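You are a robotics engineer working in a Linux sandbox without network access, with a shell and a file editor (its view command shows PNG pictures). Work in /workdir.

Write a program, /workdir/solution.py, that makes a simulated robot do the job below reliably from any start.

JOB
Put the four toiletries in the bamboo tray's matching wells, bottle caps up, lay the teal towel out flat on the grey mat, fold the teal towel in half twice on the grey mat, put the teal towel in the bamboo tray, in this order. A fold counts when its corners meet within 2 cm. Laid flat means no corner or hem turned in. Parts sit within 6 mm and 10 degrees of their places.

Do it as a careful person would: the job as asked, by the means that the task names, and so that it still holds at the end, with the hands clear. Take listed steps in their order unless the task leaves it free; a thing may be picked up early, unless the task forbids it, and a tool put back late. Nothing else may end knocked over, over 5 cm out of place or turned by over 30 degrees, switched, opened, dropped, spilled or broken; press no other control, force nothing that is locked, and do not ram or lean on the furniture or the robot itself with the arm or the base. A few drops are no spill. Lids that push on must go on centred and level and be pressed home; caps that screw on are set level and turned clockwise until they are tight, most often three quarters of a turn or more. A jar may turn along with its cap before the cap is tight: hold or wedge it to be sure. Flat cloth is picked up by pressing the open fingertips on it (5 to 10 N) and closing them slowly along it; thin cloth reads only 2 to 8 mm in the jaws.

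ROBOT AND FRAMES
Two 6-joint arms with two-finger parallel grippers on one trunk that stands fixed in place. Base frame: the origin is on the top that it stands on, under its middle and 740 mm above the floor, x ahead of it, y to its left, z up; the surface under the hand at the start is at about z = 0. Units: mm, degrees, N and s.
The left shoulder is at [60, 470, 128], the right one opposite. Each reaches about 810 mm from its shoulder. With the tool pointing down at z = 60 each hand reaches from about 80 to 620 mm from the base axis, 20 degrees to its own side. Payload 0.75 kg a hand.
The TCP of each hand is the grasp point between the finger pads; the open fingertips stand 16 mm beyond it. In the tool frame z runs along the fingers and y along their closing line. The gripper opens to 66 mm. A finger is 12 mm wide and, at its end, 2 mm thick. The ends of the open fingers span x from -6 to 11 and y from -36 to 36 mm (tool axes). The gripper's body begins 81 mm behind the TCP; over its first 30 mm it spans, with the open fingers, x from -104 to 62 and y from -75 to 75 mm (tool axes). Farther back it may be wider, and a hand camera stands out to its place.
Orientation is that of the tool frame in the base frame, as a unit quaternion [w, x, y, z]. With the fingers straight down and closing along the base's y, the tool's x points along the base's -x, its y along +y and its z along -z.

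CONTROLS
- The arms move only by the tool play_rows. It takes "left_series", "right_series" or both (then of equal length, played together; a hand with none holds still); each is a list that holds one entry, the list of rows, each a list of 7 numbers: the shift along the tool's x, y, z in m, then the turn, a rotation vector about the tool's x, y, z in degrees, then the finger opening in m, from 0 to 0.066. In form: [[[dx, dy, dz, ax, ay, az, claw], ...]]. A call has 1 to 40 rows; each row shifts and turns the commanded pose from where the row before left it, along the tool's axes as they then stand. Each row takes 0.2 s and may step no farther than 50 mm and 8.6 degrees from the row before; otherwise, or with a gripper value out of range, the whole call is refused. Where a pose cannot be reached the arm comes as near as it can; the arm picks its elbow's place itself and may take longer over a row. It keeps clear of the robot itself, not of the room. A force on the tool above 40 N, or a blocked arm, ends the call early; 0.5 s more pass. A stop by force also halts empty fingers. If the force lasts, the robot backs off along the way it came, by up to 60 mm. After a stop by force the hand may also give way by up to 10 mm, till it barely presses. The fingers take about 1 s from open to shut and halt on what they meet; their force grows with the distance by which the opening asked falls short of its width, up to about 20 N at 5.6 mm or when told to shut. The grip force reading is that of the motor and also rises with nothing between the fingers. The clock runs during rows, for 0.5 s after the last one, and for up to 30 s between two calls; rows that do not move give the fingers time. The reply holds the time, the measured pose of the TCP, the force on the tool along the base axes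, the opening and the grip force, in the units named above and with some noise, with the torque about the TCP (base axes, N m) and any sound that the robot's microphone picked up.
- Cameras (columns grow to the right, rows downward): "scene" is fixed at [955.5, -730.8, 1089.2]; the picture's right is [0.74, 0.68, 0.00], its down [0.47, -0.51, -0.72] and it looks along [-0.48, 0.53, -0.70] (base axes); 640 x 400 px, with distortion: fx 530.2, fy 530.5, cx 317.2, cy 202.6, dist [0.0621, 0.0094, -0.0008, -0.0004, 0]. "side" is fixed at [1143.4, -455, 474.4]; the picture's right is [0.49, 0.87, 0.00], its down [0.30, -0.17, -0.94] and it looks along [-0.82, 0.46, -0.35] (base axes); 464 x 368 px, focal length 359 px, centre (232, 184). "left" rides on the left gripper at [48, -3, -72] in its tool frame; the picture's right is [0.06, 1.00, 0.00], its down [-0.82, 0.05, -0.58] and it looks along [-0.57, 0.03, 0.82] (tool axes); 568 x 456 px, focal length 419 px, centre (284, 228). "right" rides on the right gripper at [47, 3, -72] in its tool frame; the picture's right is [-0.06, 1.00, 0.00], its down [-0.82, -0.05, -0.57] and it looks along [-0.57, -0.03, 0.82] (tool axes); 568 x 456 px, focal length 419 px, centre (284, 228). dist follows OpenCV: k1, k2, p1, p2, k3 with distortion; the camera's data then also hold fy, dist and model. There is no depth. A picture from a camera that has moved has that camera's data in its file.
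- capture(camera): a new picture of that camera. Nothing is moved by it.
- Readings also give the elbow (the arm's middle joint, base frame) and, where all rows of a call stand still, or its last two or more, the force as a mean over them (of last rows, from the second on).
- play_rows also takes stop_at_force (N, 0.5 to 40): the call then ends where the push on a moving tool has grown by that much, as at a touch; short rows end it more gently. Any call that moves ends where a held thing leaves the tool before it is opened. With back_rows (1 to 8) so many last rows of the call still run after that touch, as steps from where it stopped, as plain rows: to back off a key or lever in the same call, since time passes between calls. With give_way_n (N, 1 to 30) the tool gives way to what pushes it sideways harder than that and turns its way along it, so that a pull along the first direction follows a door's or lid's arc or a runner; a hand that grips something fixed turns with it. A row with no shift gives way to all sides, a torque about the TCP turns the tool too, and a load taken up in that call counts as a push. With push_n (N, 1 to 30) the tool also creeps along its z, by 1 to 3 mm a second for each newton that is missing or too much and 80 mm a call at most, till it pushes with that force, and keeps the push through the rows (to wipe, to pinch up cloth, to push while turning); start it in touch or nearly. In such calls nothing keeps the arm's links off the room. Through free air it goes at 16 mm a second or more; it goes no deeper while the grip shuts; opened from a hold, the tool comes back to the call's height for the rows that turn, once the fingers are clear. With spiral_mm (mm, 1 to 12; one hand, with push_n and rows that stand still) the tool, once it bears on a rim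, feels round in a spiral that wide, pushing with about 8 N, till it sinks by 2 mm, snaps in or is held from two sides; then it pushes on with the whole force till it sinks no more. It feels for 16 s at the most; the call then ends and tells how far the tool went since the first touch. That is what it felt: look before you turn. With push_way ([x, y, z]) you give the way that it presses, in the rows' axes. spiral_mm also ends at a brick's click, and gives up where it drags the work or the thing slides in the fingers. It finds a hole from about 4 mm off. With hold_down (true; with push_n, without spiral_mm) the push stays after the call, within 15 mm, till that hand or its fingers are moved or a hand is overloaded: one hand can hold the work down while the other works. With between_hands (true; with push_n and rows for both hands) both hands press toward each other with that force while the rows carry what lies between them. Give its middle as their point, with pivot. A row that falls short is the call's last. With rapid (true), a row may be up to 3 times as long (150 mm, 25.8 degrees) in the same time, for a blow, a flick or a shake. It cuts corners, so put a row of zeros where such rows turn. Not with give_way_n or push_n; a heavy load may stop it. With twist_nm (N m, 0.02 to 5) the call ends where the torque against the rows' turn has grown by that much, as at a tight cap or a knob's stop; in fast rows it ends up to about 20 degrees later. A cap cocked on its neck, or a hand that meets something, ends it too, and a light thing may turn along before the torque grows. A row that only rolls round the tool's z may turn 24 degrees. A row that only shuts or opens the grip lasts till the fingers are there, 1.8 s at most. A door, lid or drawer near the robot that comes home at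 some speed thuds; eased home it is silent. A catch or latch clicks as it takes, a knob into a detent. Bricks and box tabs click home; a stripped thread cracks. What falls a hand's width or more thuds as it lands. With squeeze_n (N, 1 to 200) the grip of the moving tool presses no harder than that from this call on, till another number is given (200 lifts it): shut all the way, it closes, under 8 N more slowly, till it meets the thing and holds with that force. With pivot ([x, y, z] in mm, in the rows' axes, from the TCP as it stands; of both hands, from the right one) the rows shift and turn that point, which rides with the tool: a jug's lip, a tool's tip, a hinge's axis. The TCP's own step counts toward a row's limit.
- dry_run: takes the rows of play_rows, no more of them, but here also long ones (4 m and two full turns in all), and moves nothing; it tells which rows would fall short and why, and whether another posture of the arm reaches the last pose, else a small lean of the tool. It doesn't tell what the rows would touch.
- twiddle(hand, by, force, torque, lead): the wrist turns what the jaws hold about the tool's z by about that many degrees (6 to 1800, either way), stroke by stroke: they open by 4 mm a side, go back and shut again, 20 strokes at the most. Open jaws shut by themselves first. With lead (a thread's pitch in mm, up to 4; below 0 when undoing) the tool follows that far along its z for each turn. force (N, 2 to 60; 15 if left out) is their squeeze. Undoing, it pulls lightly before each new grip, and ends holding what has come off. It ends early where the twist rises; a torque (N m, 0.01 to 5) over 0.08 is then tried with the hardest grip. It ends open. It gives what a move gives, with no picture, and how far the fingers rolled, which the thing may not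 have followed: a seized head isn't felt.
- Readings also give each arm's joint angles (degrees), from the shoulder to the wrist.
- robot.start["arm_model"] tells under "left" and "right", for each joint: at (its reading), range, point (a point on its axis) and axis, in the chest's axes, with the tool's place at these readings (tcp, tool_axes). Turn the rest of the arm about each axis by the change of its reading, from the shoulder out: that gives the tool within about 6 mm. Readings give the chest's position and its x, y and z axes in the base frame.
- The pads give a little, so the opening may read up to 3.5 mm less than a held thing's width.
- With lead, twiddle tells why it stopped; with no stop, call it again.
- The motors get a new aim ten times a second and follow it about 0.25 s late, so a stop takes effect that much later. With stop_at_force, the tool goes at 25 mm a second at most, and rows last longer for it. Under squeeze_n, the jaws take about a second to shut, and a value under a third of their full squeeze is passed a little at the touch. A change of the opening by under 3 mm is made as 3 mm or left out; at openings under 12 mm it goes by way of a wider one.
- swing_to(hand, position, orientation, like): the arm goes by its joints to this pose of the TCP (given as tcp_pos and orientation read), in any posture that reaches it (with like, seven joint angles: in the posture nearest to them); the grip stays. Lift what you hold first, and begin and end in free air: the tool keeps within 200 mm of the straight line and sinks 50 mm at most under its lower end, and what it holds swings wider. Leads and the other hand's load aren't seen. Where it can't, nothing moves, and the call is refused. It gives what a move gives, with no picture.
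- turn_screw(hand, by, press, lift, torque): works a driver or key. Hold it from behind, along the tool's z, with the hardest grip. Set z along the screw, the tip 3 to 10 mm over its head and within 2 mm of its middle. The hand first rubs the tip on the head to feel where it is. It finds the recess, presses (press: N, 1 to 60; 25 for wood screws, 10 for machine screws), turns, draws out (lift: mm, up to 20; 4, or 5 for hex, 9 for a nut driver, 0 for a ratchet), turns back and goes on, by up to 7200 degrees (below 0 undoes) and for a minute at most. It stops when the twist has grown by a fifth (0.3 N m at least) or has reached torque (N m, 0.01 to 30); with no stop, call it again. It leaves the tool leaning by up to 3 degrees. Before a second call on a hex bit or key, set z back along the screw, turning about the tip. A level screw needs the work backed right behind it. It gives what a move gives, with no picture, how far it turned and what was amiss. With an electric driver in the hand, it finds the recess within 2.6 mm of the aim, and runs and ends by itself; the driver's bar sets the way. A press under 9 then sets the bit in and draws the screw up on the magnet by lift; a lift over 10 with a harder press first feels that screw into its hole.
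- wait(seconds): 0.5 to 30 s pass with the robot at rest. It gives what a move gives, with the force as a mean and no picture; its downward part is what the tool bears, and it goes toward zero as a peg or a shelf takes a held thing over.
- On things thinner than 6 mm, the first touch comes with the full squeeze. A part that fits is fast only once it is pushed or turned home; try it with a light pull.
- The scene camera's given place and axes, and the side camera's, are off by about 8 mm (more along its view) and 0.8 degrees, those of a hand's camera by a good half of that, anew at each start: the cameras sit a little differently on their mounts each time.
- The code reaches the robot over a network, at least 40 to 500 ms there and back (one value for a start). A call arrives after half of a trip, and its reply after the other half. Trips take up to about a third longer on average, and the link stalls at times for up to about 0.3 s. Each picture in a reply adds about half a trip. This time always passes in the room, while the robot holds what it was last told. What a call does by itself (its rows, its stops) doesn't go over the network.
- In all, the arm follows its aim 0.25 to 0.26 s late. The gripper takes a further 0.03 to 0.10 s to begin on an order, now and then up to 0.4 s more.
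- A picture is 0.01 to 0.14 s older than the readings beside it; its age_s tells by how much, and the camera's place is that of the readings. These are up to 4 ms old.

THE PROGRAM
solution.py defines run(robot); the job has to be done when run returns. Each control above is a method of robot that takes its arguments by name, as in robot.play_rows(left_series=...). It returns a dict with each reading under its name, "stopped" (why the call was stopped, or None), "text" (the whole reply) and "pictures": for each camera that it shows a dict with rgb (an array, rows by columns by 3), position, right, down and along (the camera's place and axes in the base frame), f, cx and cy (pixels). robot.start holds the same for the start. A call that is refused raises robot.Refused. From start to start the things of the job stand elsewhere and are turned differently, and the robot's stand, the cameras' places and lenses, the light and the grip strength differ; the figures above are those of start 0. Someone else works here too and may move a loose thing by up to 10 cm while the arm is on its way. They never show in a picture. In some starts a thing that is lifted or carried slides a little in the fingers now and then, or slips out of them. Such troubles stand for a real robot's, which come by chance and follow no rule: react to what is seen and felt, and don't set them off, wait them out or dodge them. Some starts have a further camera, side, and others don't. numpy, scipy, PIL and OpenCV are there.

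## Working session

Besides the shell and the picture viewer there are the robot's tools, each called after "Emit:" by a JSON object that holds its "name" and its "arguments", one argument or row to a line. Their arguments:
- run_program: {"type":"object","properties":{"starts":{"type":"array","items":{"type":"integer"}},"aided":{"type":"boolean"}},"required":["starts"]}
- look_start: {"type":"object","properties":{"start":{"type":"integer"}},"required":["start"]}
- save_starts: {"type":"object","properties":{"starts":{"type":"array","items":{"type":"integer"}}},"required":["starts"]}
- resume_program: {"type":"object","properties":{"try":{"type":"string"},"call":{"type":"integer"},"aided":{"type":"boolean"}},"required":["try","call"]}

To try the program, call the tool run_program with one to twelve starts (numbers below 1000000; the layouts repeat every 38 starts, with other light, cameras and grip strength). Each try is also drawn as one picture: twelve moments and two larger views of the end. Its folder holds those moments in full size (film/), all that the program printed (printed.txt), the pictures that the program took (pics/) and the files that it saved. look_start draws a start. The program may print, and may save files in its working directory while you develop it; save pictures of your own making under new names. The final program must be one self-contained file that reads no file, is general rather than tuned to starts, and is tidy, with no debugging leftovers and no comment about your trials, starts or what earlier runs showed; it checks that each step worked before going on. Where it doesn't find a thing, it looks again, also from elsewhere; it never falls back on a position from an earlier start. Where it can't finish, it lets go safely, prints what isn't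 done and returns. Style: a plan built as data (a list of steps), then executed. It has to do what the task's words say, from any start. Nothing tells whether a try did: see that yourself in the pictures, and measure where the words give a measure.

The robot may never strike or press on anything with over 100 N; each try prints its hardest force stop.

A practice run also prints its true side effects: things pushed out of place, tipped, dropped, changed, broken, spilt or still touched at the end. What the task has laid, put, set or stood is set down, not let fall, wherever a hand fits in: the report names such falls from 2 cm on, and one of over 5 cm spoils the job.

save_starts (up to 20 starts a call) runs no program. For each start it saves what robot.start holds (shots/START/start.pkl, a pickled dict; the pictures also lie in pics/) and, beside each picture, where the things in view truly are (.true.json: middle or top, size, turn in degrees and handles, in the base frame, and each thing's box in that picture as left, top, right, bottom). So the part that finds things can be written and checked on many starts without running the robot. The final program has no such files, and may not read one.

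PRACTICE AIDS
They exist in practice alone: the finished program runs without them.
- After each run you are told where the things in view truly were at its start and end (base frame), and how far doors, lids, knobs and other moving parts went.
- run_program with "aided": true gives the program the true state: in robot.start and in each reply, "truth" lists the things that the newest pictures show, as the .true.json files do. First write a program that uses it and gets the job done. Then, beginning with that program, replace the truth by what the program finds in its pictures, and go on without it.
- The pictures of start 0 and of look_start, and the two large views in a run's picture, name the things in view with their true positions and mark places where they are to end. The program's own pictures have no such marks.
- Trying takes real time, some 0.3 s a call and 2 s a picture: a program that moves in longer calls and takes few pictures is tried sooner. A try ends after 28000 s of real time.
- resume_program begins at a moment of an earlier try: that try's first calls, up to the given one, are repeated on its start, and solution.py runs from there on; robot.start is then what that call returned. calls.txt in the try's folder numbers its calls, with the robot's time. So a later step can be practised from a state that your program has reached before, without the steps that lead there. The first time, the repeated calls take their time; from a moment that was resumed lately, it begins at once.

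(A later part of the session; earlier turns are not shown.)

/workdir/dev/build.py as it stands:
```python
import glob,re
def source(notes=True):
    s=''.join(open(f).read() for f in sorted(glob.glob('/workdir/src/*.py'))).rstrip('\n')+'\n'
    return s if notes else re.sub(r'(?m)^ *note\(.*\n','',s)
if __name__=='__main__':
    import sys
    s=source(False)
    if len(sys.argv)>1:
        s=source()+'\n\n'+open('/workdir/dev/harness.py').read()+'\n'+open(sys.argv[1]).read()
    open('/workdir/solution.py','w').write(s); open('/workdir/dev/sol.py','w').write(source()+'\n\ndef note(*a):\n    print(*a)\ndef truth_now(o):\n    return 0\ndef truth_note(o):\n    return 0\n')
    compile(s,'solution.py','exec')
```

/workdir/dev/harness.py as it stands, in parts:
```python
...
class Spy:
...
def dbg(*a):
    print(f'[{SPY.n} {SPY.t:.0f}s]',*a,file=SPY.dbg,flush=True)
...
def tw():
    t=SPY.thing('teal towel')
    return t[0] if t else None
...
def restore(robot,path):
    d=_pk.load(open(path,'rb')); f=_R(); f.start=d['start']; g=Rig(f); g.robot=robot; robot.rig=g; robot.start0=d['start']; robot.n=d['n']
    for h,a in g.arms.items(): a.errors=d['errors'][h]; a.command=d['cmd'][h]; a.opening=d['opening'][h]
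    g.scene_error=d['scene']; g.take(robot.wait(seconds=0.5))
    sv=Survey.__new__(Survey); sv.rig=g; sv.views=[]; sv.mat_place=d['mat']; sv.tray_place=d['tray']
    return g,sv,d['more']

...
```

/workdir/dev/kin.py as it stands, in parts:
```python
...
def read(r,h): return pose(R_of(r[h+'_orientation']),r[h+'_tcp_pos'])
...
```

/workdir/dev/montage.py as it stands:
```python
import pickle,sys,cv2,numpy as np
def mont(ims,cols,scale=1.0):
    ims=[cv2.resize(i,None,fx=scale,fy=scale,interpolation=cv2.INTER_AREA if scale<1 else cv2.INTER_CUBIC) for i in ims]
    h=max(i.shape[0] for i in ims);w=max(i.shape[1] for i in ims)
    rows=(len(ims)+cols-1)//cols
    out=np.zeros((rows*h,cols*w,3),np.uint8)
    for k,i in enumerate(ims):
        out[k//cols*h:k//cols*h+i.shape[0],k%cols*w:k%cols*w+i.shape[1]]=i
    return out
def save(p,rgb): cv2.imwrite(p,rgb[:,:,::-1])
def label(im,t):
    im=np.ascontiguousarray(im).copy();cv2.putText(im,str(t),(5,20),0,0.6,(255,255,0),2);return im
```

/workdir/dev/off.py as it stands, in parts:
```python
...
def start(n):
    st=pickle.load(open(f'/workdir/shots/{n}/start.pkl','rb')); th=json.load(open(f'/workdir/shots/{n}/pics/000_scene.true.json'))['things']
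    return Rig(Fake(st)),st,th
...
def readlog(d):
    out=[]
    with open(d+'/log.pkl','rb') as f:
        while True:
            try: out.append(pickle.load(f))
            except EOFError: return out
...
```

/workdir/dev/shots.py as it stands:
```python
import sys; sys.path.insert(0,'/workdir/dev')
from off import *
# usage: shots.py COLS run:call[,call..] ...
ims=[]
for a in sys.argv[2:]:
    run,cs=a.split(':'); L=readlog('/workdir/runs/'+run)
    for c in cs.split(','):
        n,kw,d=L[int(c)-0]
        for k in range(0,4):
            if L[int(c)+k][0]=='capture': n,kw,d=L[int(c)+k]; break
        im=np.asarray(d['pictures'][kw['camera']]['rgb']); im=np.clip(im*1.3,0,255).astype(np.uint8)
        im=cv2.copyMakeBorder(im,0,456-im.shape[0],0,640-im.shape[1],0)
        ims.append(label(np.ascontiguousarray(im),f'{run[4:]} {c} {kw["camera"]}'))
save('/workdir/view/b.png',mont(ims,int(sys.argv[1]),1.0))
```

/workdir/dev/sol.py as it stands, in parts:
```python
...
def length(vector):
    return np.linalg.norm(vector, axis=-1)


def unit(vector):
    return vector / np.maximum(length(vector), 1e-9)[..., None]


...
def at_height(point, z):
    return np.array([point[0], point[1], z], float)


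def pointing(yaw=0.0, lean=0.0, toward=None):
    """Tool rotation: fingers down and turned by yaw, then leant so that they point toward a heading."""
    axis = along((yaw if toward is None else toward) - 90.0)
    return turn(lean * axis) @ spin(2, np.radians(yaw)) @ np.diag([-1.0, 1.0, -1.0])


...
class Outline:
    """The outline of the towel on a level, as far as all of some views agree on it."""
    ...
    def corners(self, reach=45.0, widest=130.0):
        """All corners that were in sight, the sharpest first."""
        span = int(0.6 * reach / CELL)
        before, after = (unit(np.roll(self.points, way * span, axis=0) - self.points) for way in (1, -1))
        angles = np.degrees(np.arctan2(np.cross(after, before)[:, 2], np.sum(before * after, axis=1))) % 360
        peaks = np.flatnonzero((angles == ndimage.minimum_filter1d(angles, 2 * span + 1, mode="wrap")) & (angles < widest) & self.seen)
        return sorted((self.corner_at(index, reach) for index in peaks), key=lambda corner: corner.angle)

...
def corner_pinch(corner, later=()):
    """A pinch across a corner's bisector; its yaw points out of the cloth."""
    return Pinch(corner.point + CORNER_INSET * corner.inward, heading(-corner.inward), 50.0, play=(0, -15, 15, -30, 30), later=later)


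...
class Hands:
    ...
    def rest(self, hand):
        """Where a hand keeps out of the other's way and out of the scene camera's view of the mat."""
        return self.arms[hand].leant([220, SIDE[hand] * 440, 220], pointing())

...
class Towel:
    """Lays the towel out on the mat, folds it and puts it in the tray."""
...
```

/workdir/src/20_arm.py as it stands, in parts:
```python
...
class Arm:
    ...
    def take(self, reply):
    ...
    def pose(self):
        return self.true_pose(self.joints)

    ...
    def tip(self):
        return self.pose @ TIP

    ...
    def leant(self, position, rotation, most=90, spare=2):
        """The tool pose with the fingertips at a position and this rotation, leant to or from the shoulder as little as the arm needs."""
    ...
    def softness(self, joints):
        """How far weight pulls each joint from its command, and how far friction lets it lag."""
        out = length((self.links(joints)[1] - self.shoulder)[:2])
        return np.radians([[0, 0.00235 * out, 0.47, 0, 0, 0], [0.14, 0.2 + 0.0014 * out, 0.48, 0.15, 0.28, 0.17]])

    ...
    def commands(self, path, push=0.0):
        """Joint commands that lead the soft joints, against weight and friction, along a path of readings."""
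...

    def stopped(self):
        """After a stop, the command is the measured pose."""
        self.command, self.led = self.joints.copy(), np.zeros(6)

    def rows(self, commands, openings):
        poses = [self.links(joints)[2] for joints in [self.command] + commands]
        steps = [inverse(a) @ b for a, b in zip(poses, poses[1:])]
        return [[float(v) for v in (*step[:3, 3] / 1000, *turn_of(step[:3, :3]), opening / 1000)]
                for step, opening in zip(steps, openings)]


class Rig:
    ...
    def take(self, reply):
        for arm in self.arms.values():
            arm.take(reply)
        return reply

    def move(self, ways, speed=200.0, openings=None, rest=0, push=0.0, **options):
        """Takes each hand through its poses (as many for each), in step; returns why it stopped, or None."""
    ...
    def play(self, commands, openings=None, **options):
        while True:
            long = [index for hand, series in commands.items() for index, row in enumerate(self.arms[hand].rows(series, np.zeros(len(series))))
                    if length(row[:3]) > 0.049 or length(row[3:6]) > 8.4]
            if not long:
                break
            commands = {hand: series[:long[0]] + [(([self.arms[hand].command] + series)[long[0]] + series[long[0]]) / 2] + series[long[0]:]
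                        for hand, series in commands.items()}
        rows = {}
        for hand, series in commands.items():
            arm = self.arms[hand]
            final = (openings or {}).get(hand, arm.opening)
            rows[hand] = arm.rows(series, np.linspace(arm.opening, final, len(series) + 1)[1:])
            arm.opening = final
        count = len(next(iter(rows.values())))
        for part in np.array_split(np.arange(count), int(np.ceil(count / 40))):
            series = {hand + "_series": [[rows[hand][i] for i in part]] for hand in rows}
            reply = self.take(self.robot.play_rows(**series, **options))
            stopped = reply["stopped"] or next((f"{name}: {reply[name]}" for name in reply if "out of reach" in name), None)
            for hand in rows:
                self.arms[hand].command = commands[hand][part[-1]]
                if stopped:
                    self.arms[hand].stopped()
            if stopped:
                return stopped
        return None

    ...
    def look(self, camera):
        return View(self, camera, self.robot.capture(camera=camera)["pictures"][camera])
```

Emit:
{"name": "resume_program", "arguments": {
  "try": "029_start17",
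  "call": 91,
  "aided": true
}}

```text
start 17: the program ran to its end; ended at 196 s after 23 calls; force stops 0; side effects: wg towel is still touched; picture: runs/031_start17/film.png
truly, at the start (base frame, mm): boxed soap middle [573.0, 166.0, 11.0], turned 67.0 degrees; toothpaste carton middle [598.0, 327.0, 38.0], turned -10.0 degrees; little shampoo bottle middle [593.0, 430.0, 39.0], turned -84.0 degrees; little shampoo bottle middle [615.0, 261.0, 39.0], turned -2.0 degrees; teal towel middle [383.0, -447.0, 20.0], its own corners [[409.0, -480.0, 3.0], [339.0, -554.0, 7.0], [323.0, -324.0, 3.0], [531.0, -405.0, 3.0]], 36% lying open; grey mat top [435.0, -80.0, 0.0], turned 90.0 degrees; bamboo tray top [388.0, 341.0, 6.0], turned 90.0 degrees; bamboo tray middle [388.0, 310.0, 12.0], turned 90.0 degrees
truly, at the end (base frame, mm): boxed soap middle [573.0, 166.0, 11.0], turned 67.0 degrees; toothpaste carton middle [598.0, 327.0, 38.0], turned -10.0 degrees; little shampoo bottle middle [593.0, 430.0, 39.0], turned -84.0 degrees; little shampoo bottle middle [615.0, 261.0, 39.0], turned -2.0 degrees; teal towel middle [337.0, 26.0, 74.0], its own corners [[303.0, -21.0, 27.0], [297.0, -71.0, 241.0], [304.0, 116.0, 4.0], [413.0, -69.0, 11.0]], 21% lying open; grey mat top [435.0, -80.0, 0.0], turned 90.0 degrees; bamboo tray top [388.0, 341.0, 6.0], turned 90.0 degrees; bamboo tray middle [388.0, 310.0, 12.0], turned 90.0 degrees
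```

```bash
cd /workdir; cat runs/030_start6/dbg.txt runs/031_start17/dbg.txt | cut -c1-200; python3 - <<'E'
import sys; sys.path.insert(0,'/workdir/dev')
from off import *
L=readlog('runs/031_start17'); ims=[]
for i,(n,kw,d) in enumerate(L):
    if n=='capture':
        im=np.asarray(d['pictures'][kw['camera']]['rgb']); im=np.clip(im*1.3,0,255).astype(np.uint8)
        ims.append(label(cv2.resize(im,(480,340)),f'{i}'))
save('view/b.png',mont(ims,4,1.0))
E
```

```text
[1 114s] [0] {} [401.6, -414.9, 19.9] gap 3.9 g 7.0 F 12.0
[2 115s] [0] {} [401.6, -414.9, 19.9] gap 3.6 g 7.3 F 12.1
[3 116s] [0, 0, 0] {} [401.7, -414.9, 19.9] gap 3.6 g 8.0 F 12.2
[4 117s] [0] {'squeeze_n': 200} [401.7, -414.9, 19.9] gap 3.6 g 7.6 F 11.4
[5 118s] [0] {'squeeze_n': 30} [401.7, -414.9, 19.9] gap 3.6 g 7.3 F 12.1
[6 120s] [12] {} [402.0, -414.8, 20.5] gap 11.7 g 0.1 F 2.9
[7 125s] [0] {} [402.2, -414.6, 20.7] gap 1.0 g 1.0 F 0.2
[8 126s] lift [393.9, -415.9, 39.6] gap 0.8 g 0.1 F -6.8
[24 168s] begin [259.2 203.1 249.1] top 260.0 [[194, 158, 31], [216, 158, 231], [301, 113, 10], [417, -76, 13]]
[28 172s] shut-open [256.9 203.2 249.2] top 262.0 [[190, 154, 33], [212, 158, 233], [293, 127, 10], [401, -61, 13]]
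[35 184s] rubbed +y [334.2  63.3 240.9] top 255.0 [[294, 44, 18], [293, 9, 225], [295, 155, 3], [395, -25, 5]]
[41 193s] rubbed -y [325.9  -5.1 236. ] top 253.0 [[299, -12, 18], [299, -73, 230], [304, 116, 3], [412, -69, 13]]
[44 196s] shaken [325.9  -5.1 236. ] top 265.0 [[298, -23, 28], [296, -71, 241], [304, 116, 4], [413, -69, 11]]
```

View /workdir/view/b.png

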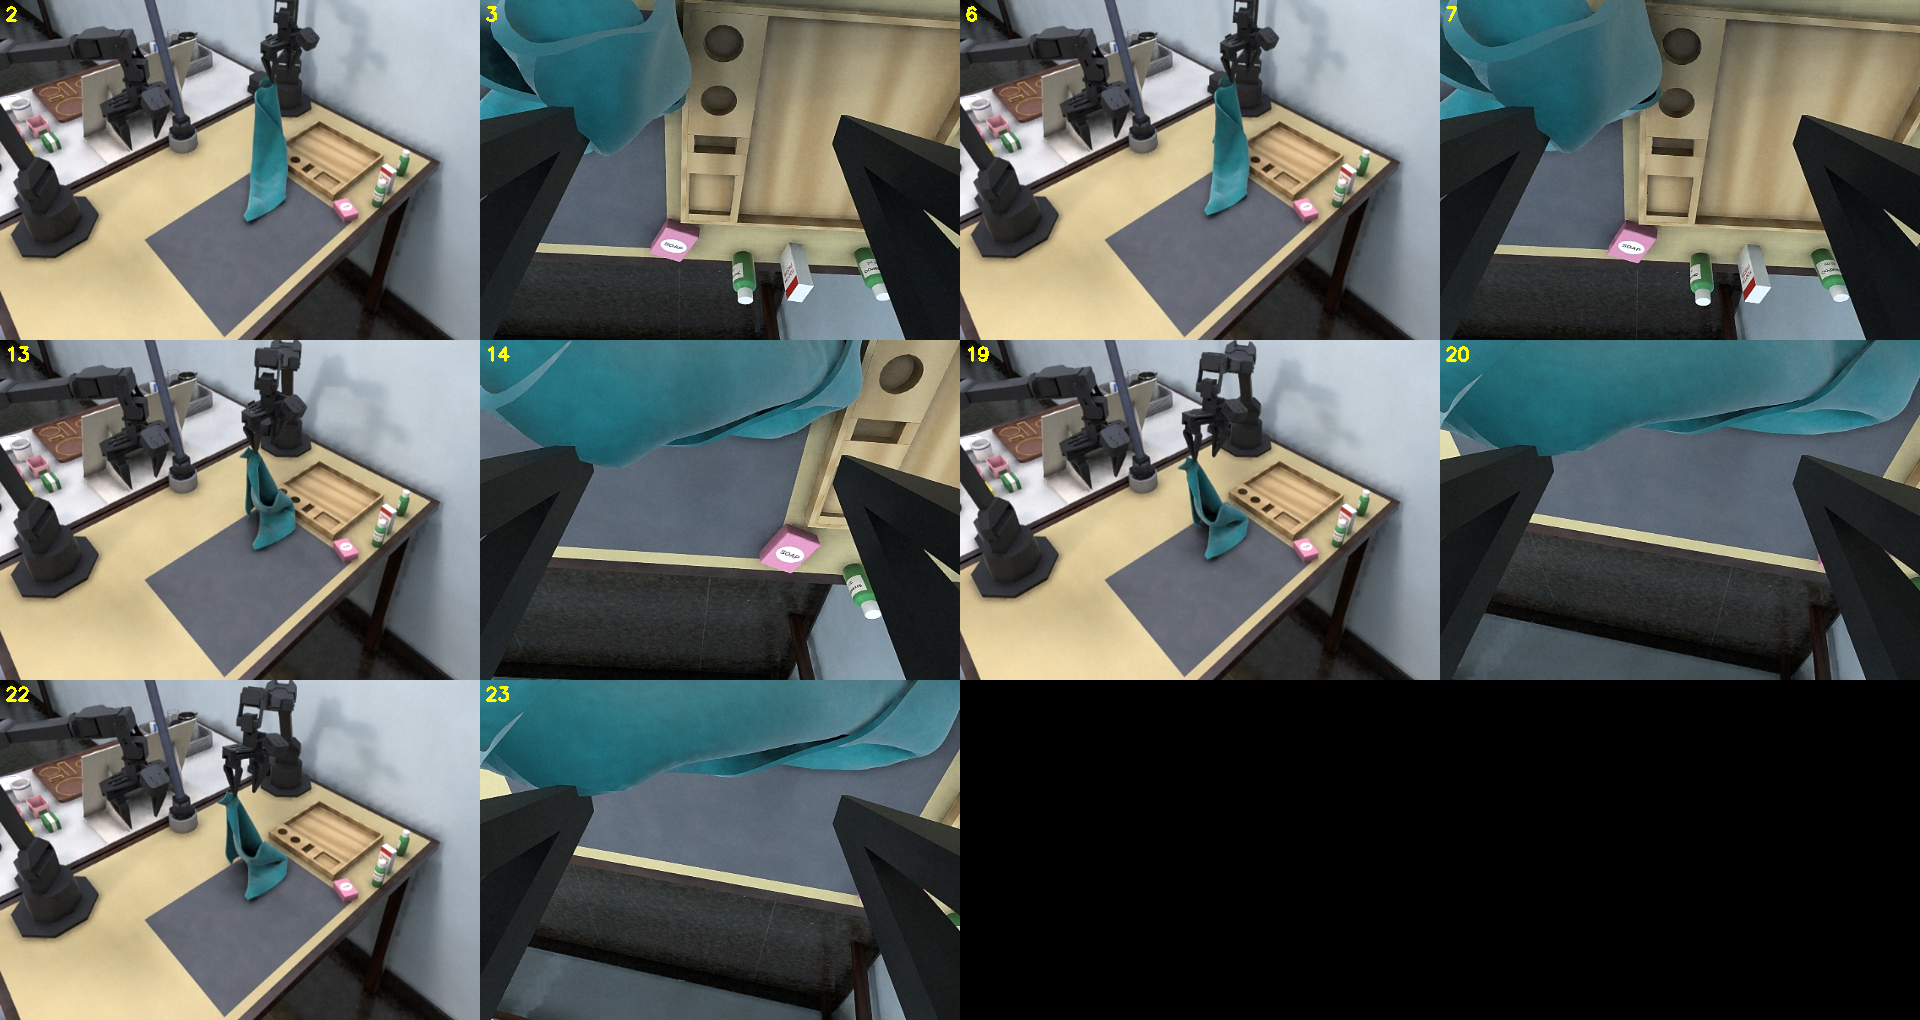

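```bash
cd /workdir && python3 - <<'E'
p='src/20_arm.py'; s=open(p).read()
old=s[s.index("    def stopped(self):"):s.index("    def rows(self")]
s=s.replace(old,'''    def stopped(self):
        """After a stop, the command holds the arm where it is."""
        self.command, self.push, self.led = self.joints - self.softness(self.joints)[0], 0.0, np.zeros(6)

''')
s=s.replace('''            for hand in rows:
                self.arms[hand].command = commands[hand][part[-1]]
                if stopped:
                    self.arms[hand].stopped()
            if stopped:
                return stopped
''','''            for hand in rows:
                self.arms[hand].command = commands[hand][part[-1]]
            if stopped:
                for arm in self.arms.values():
                    arm.stopped()
                return stopped
''')
open(p,'w').write(s)
E
cat > dev/exp_r1.py <<'E'
def run(robot):
    robot=Spy(robot); t=robot.start['time_s']
    try:
        g,sv,_=restore(robot,'/workdir/runs/029_start17/cal.pkl'); T=Towel(g,sv); H=T.hands; a=g.arms['left']; b=g.arms['right']; a.opening=66; b.opening=66
        def state(tag):
            g.look('scene'); g.look('left'); dbg(tag,a.tip[:3,3],'top',tw()['top_z'],np.array(tw()['own_corners']).astype(int).tolist(),'F',SPY.last['left_wrist_force'],'gap',b.gap)
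            return tw()['top_z']<100
        def go(p,speed=150,R=pointing()): return g.move({'left':a.leant(p,R)},speed=speed,rest=1)
        g.move({'right':H.rest('right')})
        go([380,-20,330]); go([380,-60,250]); go([380,170,30]); state('laid')
        o=Outline([g.look('scene'),g.look('right')]); c=max(o.corners(widest=160),key=lambda c:length(c.point-a.tip[:3,3])); dbg('corner',c.point)
        H.holds['left']=0
        H.check_holds=lambda:None
        H.take({'right':corner_pinch(c)})
        way=unit(at_height(a.tip[:3,3]-b.tip[:3,3],0)); p=b.tip[:3,3].copy(); q=a.tip[:3,3].copy()
        for k in range(1,9):
            r=g.move({'right':b.leant(p-30*k*way+[0,0,20],b.pose[:3,:3]),'left':a.leant(q+[0,0,20*k],pointing())},speed=60,rest=1)
            state(f'pull {k} {r} {length(a.tip[:3,3]-b.tip[:3,3]):.0f}')
            if r: break
    except Exception: dbg(_tb.format_exc())
E
python3 dev/build.py dev/exp_r1.py
```

```text
(no output)
```

Emit:
{"name": "resume_program", "arguments": {
  "try": "029_start17",
  "call": 91,
  "aided": true
}}

```text
start 17: the program ran to its end; ended at 178 s after 7 calls; force stops 0; side effects: none; picture: runs/032_start17/film.png
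truly, at the start (base frame, mm): boxed soap middle [573.0, 166.0, 11.0], turned 67.0 degrees; toothpaste carton middle [598.0, 327.0, 38.0], turned -10.0 degrees; little shampoo bottle middle [593.0, 430.0, 39.0], turned -84.0 degrees; little shampoo bottle middle [615.0, 261.0, 39.0], turned -2.0 degrees; teal towel middle [383.0, -447.0, 20.0], its own corners [[409.0, -480.0, 3.0], [339.0, -554.0, 7.0], [323.0, -324.0, 3.0], [531.0, -405.0, 3.0]], 36% lying open; grey mat top [435.0, -80.0, 0.0], turned 90.0 degrees; bamboo tray top [388.0, 341.0, 6.0], turned 90.0 degrees; bamboo tray middle [388.0, 310.0, 12.0], turned 90.0 degrees
truly, at the end (base frame, mm): boxed soap middle [573.0, 166.0, 11.0], turned 67.0 degrees; toothpaste carton middle [598.0, 327.0, 38.0], turned -10.0 degrees; little shampoo bottle middle [593.0, 430.0, 39.0], turned -84.0 degrees; little shampoo bottle middle [615.0, 261.0, 39.0], turned -2.0 degrees; teal towel middle [355.0, 36.0, 26.0], its own corners [[350.0, -28.0, 3.0], [407.0, 44.0, 43.0], [301.0, 98.0, 6.0], [416.0, -77.0, 11.0]], 18% lying open; grey mat top [435.0, -80.0, 0.0], turned 90.0 degrees; bamboo tray top [388.0, 341.0, 6.0], turned 90.0 degrees; bamboo tray middle [388.0, 310.0, 12.0], turned 90.0 degrees
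```

```bash
cd /workdir; cat runs/032_start17/dbg.txt | cut -c1-250; cat > dev/allpics.py <<'E'
import sys; sys.path.insert(0,'/workdir/dev')
from off import *
L=readlog('runs/'+sys.argv[1]); ims=[]
for i,(n,kw,d) in enumerate(L):
    if n=='capture' and kw['camera'] in sys.argv[2].split(',') and i>=int(sys.argv[3] if len(sys.argv)>3 else 0):
        im=np.asarray(d['pictures'][kw['camera']]['rgb']); im=np.clip(im*1.3,0,255).astype(np.uint8)
        ims.append(label(cv2.resize(im,(448,280)),f'{i}'))
save('view/b.png',mont(ims[:20],4,1.0))
E
python3 dev/allpics.py 032_start17 scene
```

```text
[28 178s] Traceback (most recent call last):
  File "solution.py", line 1930, in run
    go([380,-20,330]); go([380,-60,250]); go([380,170,30]); state('laid')
                                                            ~~~~~^^^^^^^^
  File "solution.py", line 1926, in state
    g.look('scene'); g.look('left'); dbg(tag,a.tip[:3,3],'top',tw()['top_z'],np.array(tw()['own_corners']).astype(int).tolist(),'F',SPY.last['left_wrist_force'],'gap',b.gap)
                                                                                                                                    ~~~~~~~~^^^^^^^^^^^^^^^^^^^^
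KeyError: 'left_wrist_force'
```

View /workdir/view/b.png

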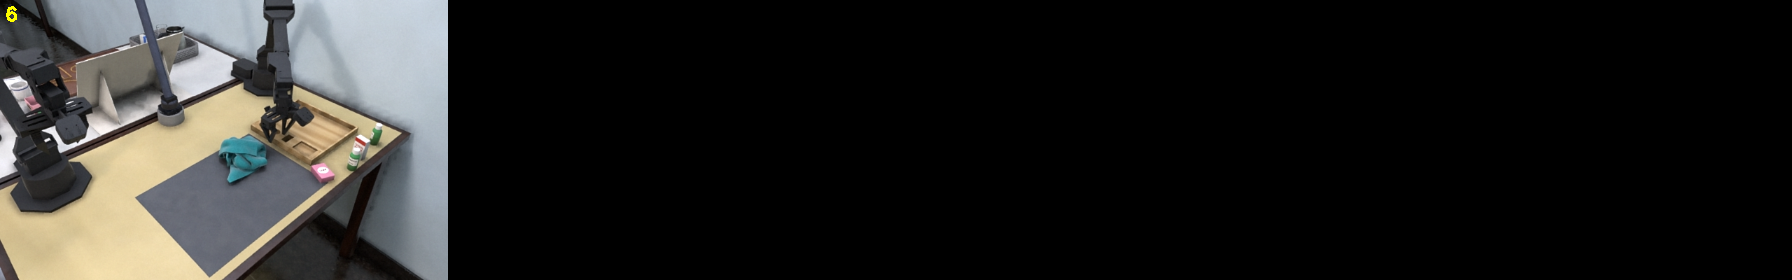

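```bash
cd /workdir && ls runs/032_start17/film; cat runs/032_start17/calls.txt | tail -8; python3 - <<'E'
import sys,glob; sys.path.insert(0,'/workdir/dev')
from off import *
from PIL import Image
ims=[label(cv2.resize(np.asarray(Image.open(f).convert('RGB')),(400,250)),f.split('/')[-1]) for f in sorted(glob.glob('runs/032_start17/film/*.png'))]
save('view/b.png',mont(ims,4,1.0))
E
```

```text
00_163s.png
01_163s.png
02_173s.png
03_173s.png
04_173s.png
05_173s.png
06_178s.png
07_178s.png
08_178s.png
09_178s.png
10_178s.png
11_178s.png
91 167.3 s play_rows
92 168.4 s wait
93 170.2 s play_rows
94 173.0 s play_rows
95 174.8 s play_rows
96 177.9 s play_rows
97 178.0 s capture
98 178.1 s capture
```

View /workdir/view/b.png

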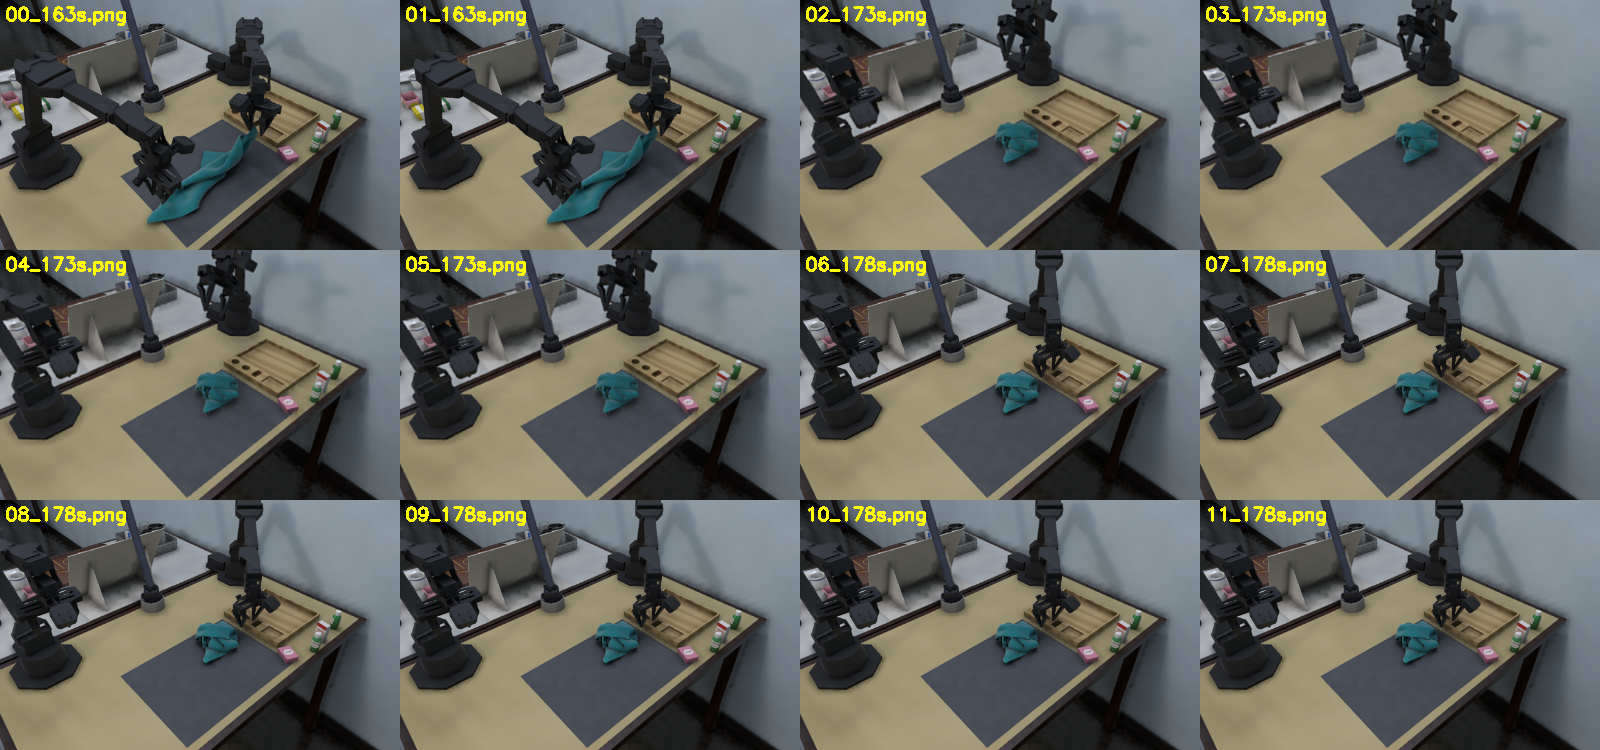

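```bash
cd /workdir && sed -n 1,150p src/60_toiletries.py; cat dev/exp_t2.py
```

```text
# ---------------------------------------------------------------- putting the toiletries in

# Where the left hand looks for toiletries from: x and y from the tray's middle, height of the fingertips, yaw and lean.
WELLS_VIEW = (-100, -100, 200, 0, -10)
SEARCH_VIEWS = [[WELLS_VIEW, (70, -130, 220, 0, 10), (70, -10, 220, 0, 10), (70, 70, 220, 35, 8), (20, 100, 220, 85, 5)],
                [(-60, 100, 220, 100, 0), (120, 130, 200, 140, -10), (0, 120, 230, -90, -10), (130, -40, 200, -80, -5),
                 (0, -120, 230, -90, 0), (-60, -230, 220, 0, -5)]]
SPARE_SPOTS = [(0, 140), (0, 60), (-70, 140), (70, 170)]  # from the mat's middle
OVER_THINGS = 108.0
GOOD_MATCH, SURE_MATCH = 0.55, 0.77


@dataclass(eq=False)
class Transfer:
    """A way to move a thing: the tool's pose in the thing's frame, and the thing's goal in the tray's frame."""
    thing: Thing
    grasp: np.ndarray
    opening: float
    cost: float
    goal: np.ndarray = None
    well: np.ndarray = None


class Toiletries:
    """Finds the toiletries and moves them into their wells with the left hand."""

    def __init__(self, rig, survey):
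        self.rig, self.survey, self.arm = rig, survey, rig.arms["left"]
        self.things, self.stale = [], True

    def well_of(self, thing):
        local = inverse(self.survey.tray) @ thing.pose
        turned = 0 if thing.kind.round else abs(wrapped(heading(local[:, 0]), 180))
        if thing.upright and turned < 8 and abs(local[2, 3] - thing.kind.floor) < 4:
            return next((well for well in thing.kind.wells if length(local[:2, 3] - well[:2]) < 5), None)
        return None

    def loose(self):
        return [thing for thing in self.things if self.well_of(thing) is None]

    def others(self, thing):
        return [other for other in self.things if other is not thing]

    def missing(self, kind):
        return len(kind.wells) - sum(thing.kind is kind for thing in self.things)

    # ------------------------------------------------------------ moving among them

    def travel(self, goal, heights=(OVER_THINGS,), load=None, opening=None, speed=200.0):
        """Takes the hand to a pose by the first way that is clear: straight or round by the towel's bay, low or high."""
        arm, tray = self.arm, self.survey.tray
        points = hand_points(max(arm.opening, opening or 0, arm.gap))
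        if load:
            points = np.r_[points, carry(inverse(arm.pose) @ load.pose, load.outline())]
        ways = []
        for height, route in itertools.product(heights, ([], [0], [1], [0, 1])):
            try:
                ends = [arm.raised(tool, max(height, (tool @ TIP)[2, 3])) for tool in (arm.pose, goal)]
                bay = at_height(carry(tray, [30, 25, 0]), min((tool @ TIP)[2, 3] for tool in ends))
                way = ends[:1] + [arm.leant(bay, ends[k][:3, :3]) for k in route] + ends[1:]
                room = min(clearance(carry(arm.true_pose(joints), points), self.others(load), tray) for joints in arm.track(way)[12:])
            except Failed:
                continue
            ways.append((room, way))
            if room >= 8:
                break
        if not ways:
            raise Failed("there is no way for the left hand")
        self.move(max(ways, key=lambda pair: pair[0])[1] + [goal], speed=speed, openings=opening and {"left": opening})

    def move(self, way, **options):
        stopped = self.rig.move({"left": way}, rest=1, **options)
        if stopped:
            raise Failed(stopped)

    def look_from(self, x, y, z, yaw, lean):
        self.travel(self.arm.leant(self.survey.tray[:3, 3] + [x, y, z], pointing(yaw, lean)), opening=OPEN)
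        return self.rig.look("left")

    # ------------------------------------------------------------ finding them

    def find(self):
        """Looks about until all four are found, in their wells or elsewhere."""
        views = []
        for places in SEARCH_VIEWS:
            views += [self.look_from(*place) for place in places]
            if not self.follow_tray(views, 20 * len(views)):
                self.survey.find_tray(self.rig.look("scene"))
                self.follow_tray(views, 0)
            self.things = []
            for kind, well in ((kind, well) for kind in KINDS for well in kind.wells):
                thing, score = self.seated(kind, well, views)
                if score > GOOD_MATCH and self.well_of(thing) is well:
                    self.things.append(thing)
            for fallen, kind in itertools.product((False, True)[:1 + (len(views) > len(places))], KINDS):
                self.things += self.recognise(kind, views, fallen) if self.missing(kind) else []
            if not any(self.missing(kind) for kind in KINDS):
                self.stale = False
                return
        raise Failed("not found: " + ", ".join(kind.name for kind in KINDS if self.missing(kind)))

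    def recognise(self, kind, views, fallen):
        """The things of a kind that are still missing, as far as the views show them."""
        sightings = [(place, view) for view in views for place in badges(kind, view, fallen, self.things)
                     if TABLE_AREA[0][0] < place[0] < TABLE_AREA[1][0] and abs(place[1]) < TABLE_AREA[1][1]]
        if kind is CARTON and not fallen:
            sightings += [(place, None) for place in white_posts(views, self.things)]
        apart, found = 45 if fallen else 12, []
        while sightings:
            near = max(([pair for pair in sightings if length(pair[0] - place) < apart] for place, _ in sightings), key=len)
            sightings = [pair for pair in sightings if all(pair is not other for other in near)]
            place = np.mean([place for place, _ in near], axis=0)
            on_tray = np.abs(carry(inverse(self.survey.tray), place)[:2]).max() < TRAY_HALF
            shown = sorted({view for _, view in near}, key=lambda view: length(view.pose[:3, 3] - place))[:3] if fallen else views
            for level in (TRAY_FLOOR, TRAY_RIM) if on_tray else (0,):
                frames = resting_poses(kind, place + UP * level, fallen)
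                found.append(locate(kind, frames, 34 if fallen else 16, shown, self.things, 5.0 if fallen else 3.0))
        result = []
        for thing, score in sorted(found, key=lambda pair: -pair[1]):
            note("  cand", kind.name, fallen, thing.middle, round(thing.pose[2, 2], 2), score)
            needed = SURE_MATCH if fallen or thing.pose[2, 3] > 3 else GOOD_MATCH + 0.1
            if score > needed and all(other.distance(thing.middle) > 5 for other in self.things + result):
                result.append(thing)
        return result[:self.missing(kind)]

    def seated(self, kind, well, views):
        """The thing that stands in a well, and how well the views bear that out."""
        frame = shifted(self.survey.tray @ flat_pose(*well[:2], 0), UP * kind.floor)
        frame, score = refine(kind, frame, np.eye(3), [2, 2, 2, 2, 2, 0.01 if kind.round else 2], views, self.things)
        colour, height = kind.badge
        ring = carry(frame, rings((min(kind.size[:2]) / 2 - 1, height)))
        coloured = max(np.mean(view.at(view.paint[colour], view.project(ring)) & view.inside(view.project(ring))) for view in views)
        return Thing(kind, frame), score * (coloured > 0.15 or kind is CARTON)

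    def follow_tray(self, views, enough):
        """Measures the tray anew, and with it what stands in it, if the views show enough of its edges."""
        tray, agreeing = sight_tray(self.survey.tray, views, self.things, [6, 6, 0.5, 1], [22, 14, 7, 3, 2])
        note("follow", tray[:2, 3] - self.survey.tray[:2, 3], agreeing)
        if agreeing >= enough:
            seated, before = [thing for thing in self.things if self.well_of(thing) is not None], self.survey.tray
            self.survey.tray_place = np.r_[tray[:2, 3], heading(tray[:, 0])]
            for thing in seated:
                thing.pose = self.survey.tray @ inverse(before) @ thing.pose
        return agreeing >= enough

    # ------------------------------------------------------------ choosing what to do

    def grasps(self, thing, leans):
def run(robot):
    robot=Spy(robot); g=Rig(robot); robot.rig=g
    try:
        sv=survey_table(g); keep(g,sv,'cal.pkl'); M=sv.mat[:3,3]
        g.move({'right':pose(pointing(0,0),M+[-90,-300,250])},rest=1); g.look('right')
        Toiletries(g,sv).put_all_in()
        keep(g,sv)
    except Exception: dbg(_tb.format_exc())
```

```bash
cd /workdir && python3 dev/shots.py 4 029_start24:125,126 029_start9:163,164 029_start10:169,170 029_start3:124,125; cat src/30_view.py | sed -n 1,120p
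```

```text
# ---------------------------------------------------------------- pictures

FINGER_PIECES = [np.array([[x, y, z] for z, xs, ys in piece for x in xs for y in ys], float) for piece in (
    [(16, (-2, 10), (0, 2)), (-24, (-8, 19), (0, 14)), (-52, (-13, 24), (0, 24))],
    [(-42, (-30, 24), (2, 45)), (-60, (-60, 24), (2, 45))])]


def box_points(low, high, step):
    """Points all over the faces of a box."""
    axes = [np.linspace(a, b, int(np.ceil((b - a) / step)) + 1) for a, b in zip(low, high)]
    points = np.stack(np.meshgrid(*axes), axis=-1).reshape(-1, 3)
    return points[np.any((points == low) | (points == high), axis=1)]


def finger_pieces(gap):
    """The convex pieces of both fingers, in the tool frame."""
    return [(piece + [0, gap / 2, 0]) * [1, side, 1] for side in (-1, 1) for piece in FINGER_PIECES]


BODY_PIECES = [box_points([-104, -75, -111], [62, 75, -81], 19), box_points([26, -24, -100], [74, 24, -54], 16),
               box_points([-45, -45, -240], [45, 45, -111], 45)]


def limb_points(arm):
    """Clouds of points whose hulls hold an arm."""
    elbow, wrist, _ = arm.links(arm.joints)
    ball = box_points([-55] * 3, [55] * 3, 110)
    return [carry(arm.pose, piece) for piece in finger_pieces(arm.gap) + BODY_PIECES] + [np.r_[ball + elbow, ball + end] for end in (wrist, arm.shoulder)]


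def given_camera_pose(picture):
    axes = np.column_stack([picture["right"], picture["down"], picture["along"]])
    return pose(Rotation.from_matrix(axes).as_matrix(), picture["position"])


def sample(image, pixels, order=1):
    return ndimage.map_coordinates(image, [pixels[..., 1], pixels[..., 0]], order=order, mode="nearest")


class View:
    """A picture without lens distortion, its colour measures and the way to its camera's true pose."""

    def __init__(self, rig, camera, picture):
        self.rig, self.camera = rig, camera
        self.arm = rig.arms.get(camera)
        self.given_pose = given_camera_pose(picture)
        self.focal = np.array([picture["f"], picture.get("fy", picture["f"])])
        self.centre = np.array([picture["cx"], picture["cy"]]) - 0.5
        rgb = np.asarray(picture["rgb"], np.float32)
        if "dist" in picture:
            lens = np.array([[self.focal[0], 0, self.centre[0]], [0, self.focal[1], self.centre[1]], [0, 0, 1]])
            rgb = cv2.undistort(rgb, lens, np.asarray(picture["dist"], float))
        self.rgb = cv2.GaussianBlur(rgb, (0, 0), 0.7)
        red, green, blue = np.moveaxis(self.rgb, 2, 0)
        self.light = self.rgb.mean(axis=2)
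        self.yellow = ((red + green) / 2 - blue) / (self.light + 10)
        self.red = (red - green) / (self.light + 10)
        self.size = np.array(self.light.shape[::-1])
        self.tones = np.stack([np.log(self.light + 10), 1.5 * self.yellow, 1.5 * self.red], axis=-1)
        self.paint = {"pink": (self.red > 0.18) & (self.yellow < 0.5 * self.red) & (self.light > 40),
                      "red": (self.red > 0.5) & (self.yellow > 0.4 * self.red) & (self.light > 20),
                      "green": (self.red < -0.25) & (self.yellow > -0.06) & (self.light > 20),
                      "glossy": (self.red < 0.2) & (self.yellow > -0.15) & (self.light > 15),
                      "white": (np.abs(self.red) < 0.18) & (self.yellow < 0.16) & (self.light > 40)}
        self.limbs = [cloud for arm in rig.arms.values() if arm is not self.arm for cloud in limb_points(arm)]
        if self.arm:
            self.joints, self.gap = self.arm.joints.copy(), self.arm.gap

    def pose_with(self, errors):
        if self.arm:
            return self.arm.true_pose(self.joints, errors) @ self.arm.mount(errors)
        return self.given_pose @ nudge(errors)

    @property
    def pose(self):
        return self.pose_with(self.arm.errors if self.arm else self.rig.scene_error)

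    def project(self, points, camera=None):
        local = carry(inverse(self.pose if camera is None else camera), points)
        return local[..., :2] / np.maximum(local[..., 2:], 1.0) * self.focal + self.centre

    def ground(self, pixels, z=0.0):
        """Where the rays of pixels meet the level z."""
        camera = self.pose
        flat = (np.asarray(pixels, float) - self.centre) / self.focal
        rays = np.concatenate([flat, np.ones_like(flat[..., :1])], axis=-1) @ camera[:3, :3].T
        return camera[:3, 3] + rays * ((z - camera[2, 3]) / np.minimum(rays[..., 2:], -1e-3))

    def inside(self, pixels, margin=2):
        return np.all((pixels >= margin) & (pixels <= self.size - 1 - margin), axis=-1)

    def top_view(self, image, low, high, step, z=0.0):
        """A measure of this picture laid out on a level grid: rows run along x, columns along y; nan where unseen."""
        x, y = np.meshgrid(np.arange(low[0], high[0], step), np.arange(low[1], high[1], step), indexing="ij")
        pixels = self.project(np.stack([x, y, np.full_like(x, z, float)], axis=-1))
        return np.where(self.inside(pixels), sample(image, pixels), np.nan)

    def cover(self, clouds, margin=4):
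        """True where the hulls of these clouds of points are in the picture."""
        mask = np.zeros(self.light.shape, np.uint8)
        for cloud in clouds:
            if carry(inverse(self.pose), cloud)[:, 2].min() > 5:
                cv2.fillConvexPoly(mask, cv2.convexHull(np.clip(self.project(cloud), -5000, 5000).round().astype(np.int32)), 1)
        return cv2.dilate(mask, np.ones((2 * margin + 1, 2 * margin + 1))) > 0

    def at(self, image, pixels):
        """The image's values at the nearest pixels."""
        cells = np.clip(np.rint(pixels), 0, self.size - 1).astype(int)
        return image[cells[..., 1], cells[..., 0]]

    @cached_property
    def fingers(self):
        """True where the camera's own fingers hide the room."""
        mask = np.zeros(self.light.shape, np.uint8)
        if self.arm:
            for piece in finger_pieces(self.gap):
                corners = self.project(piece, self.arm.mount())
                cv2.fillConvexPoly(mask, cv2.convexHull(np.clip(corners, -5000, 5000).round().astype(np.int32)), 1)
        return cv2.dilate(mask, np.ones((9, 9))) > 0
```

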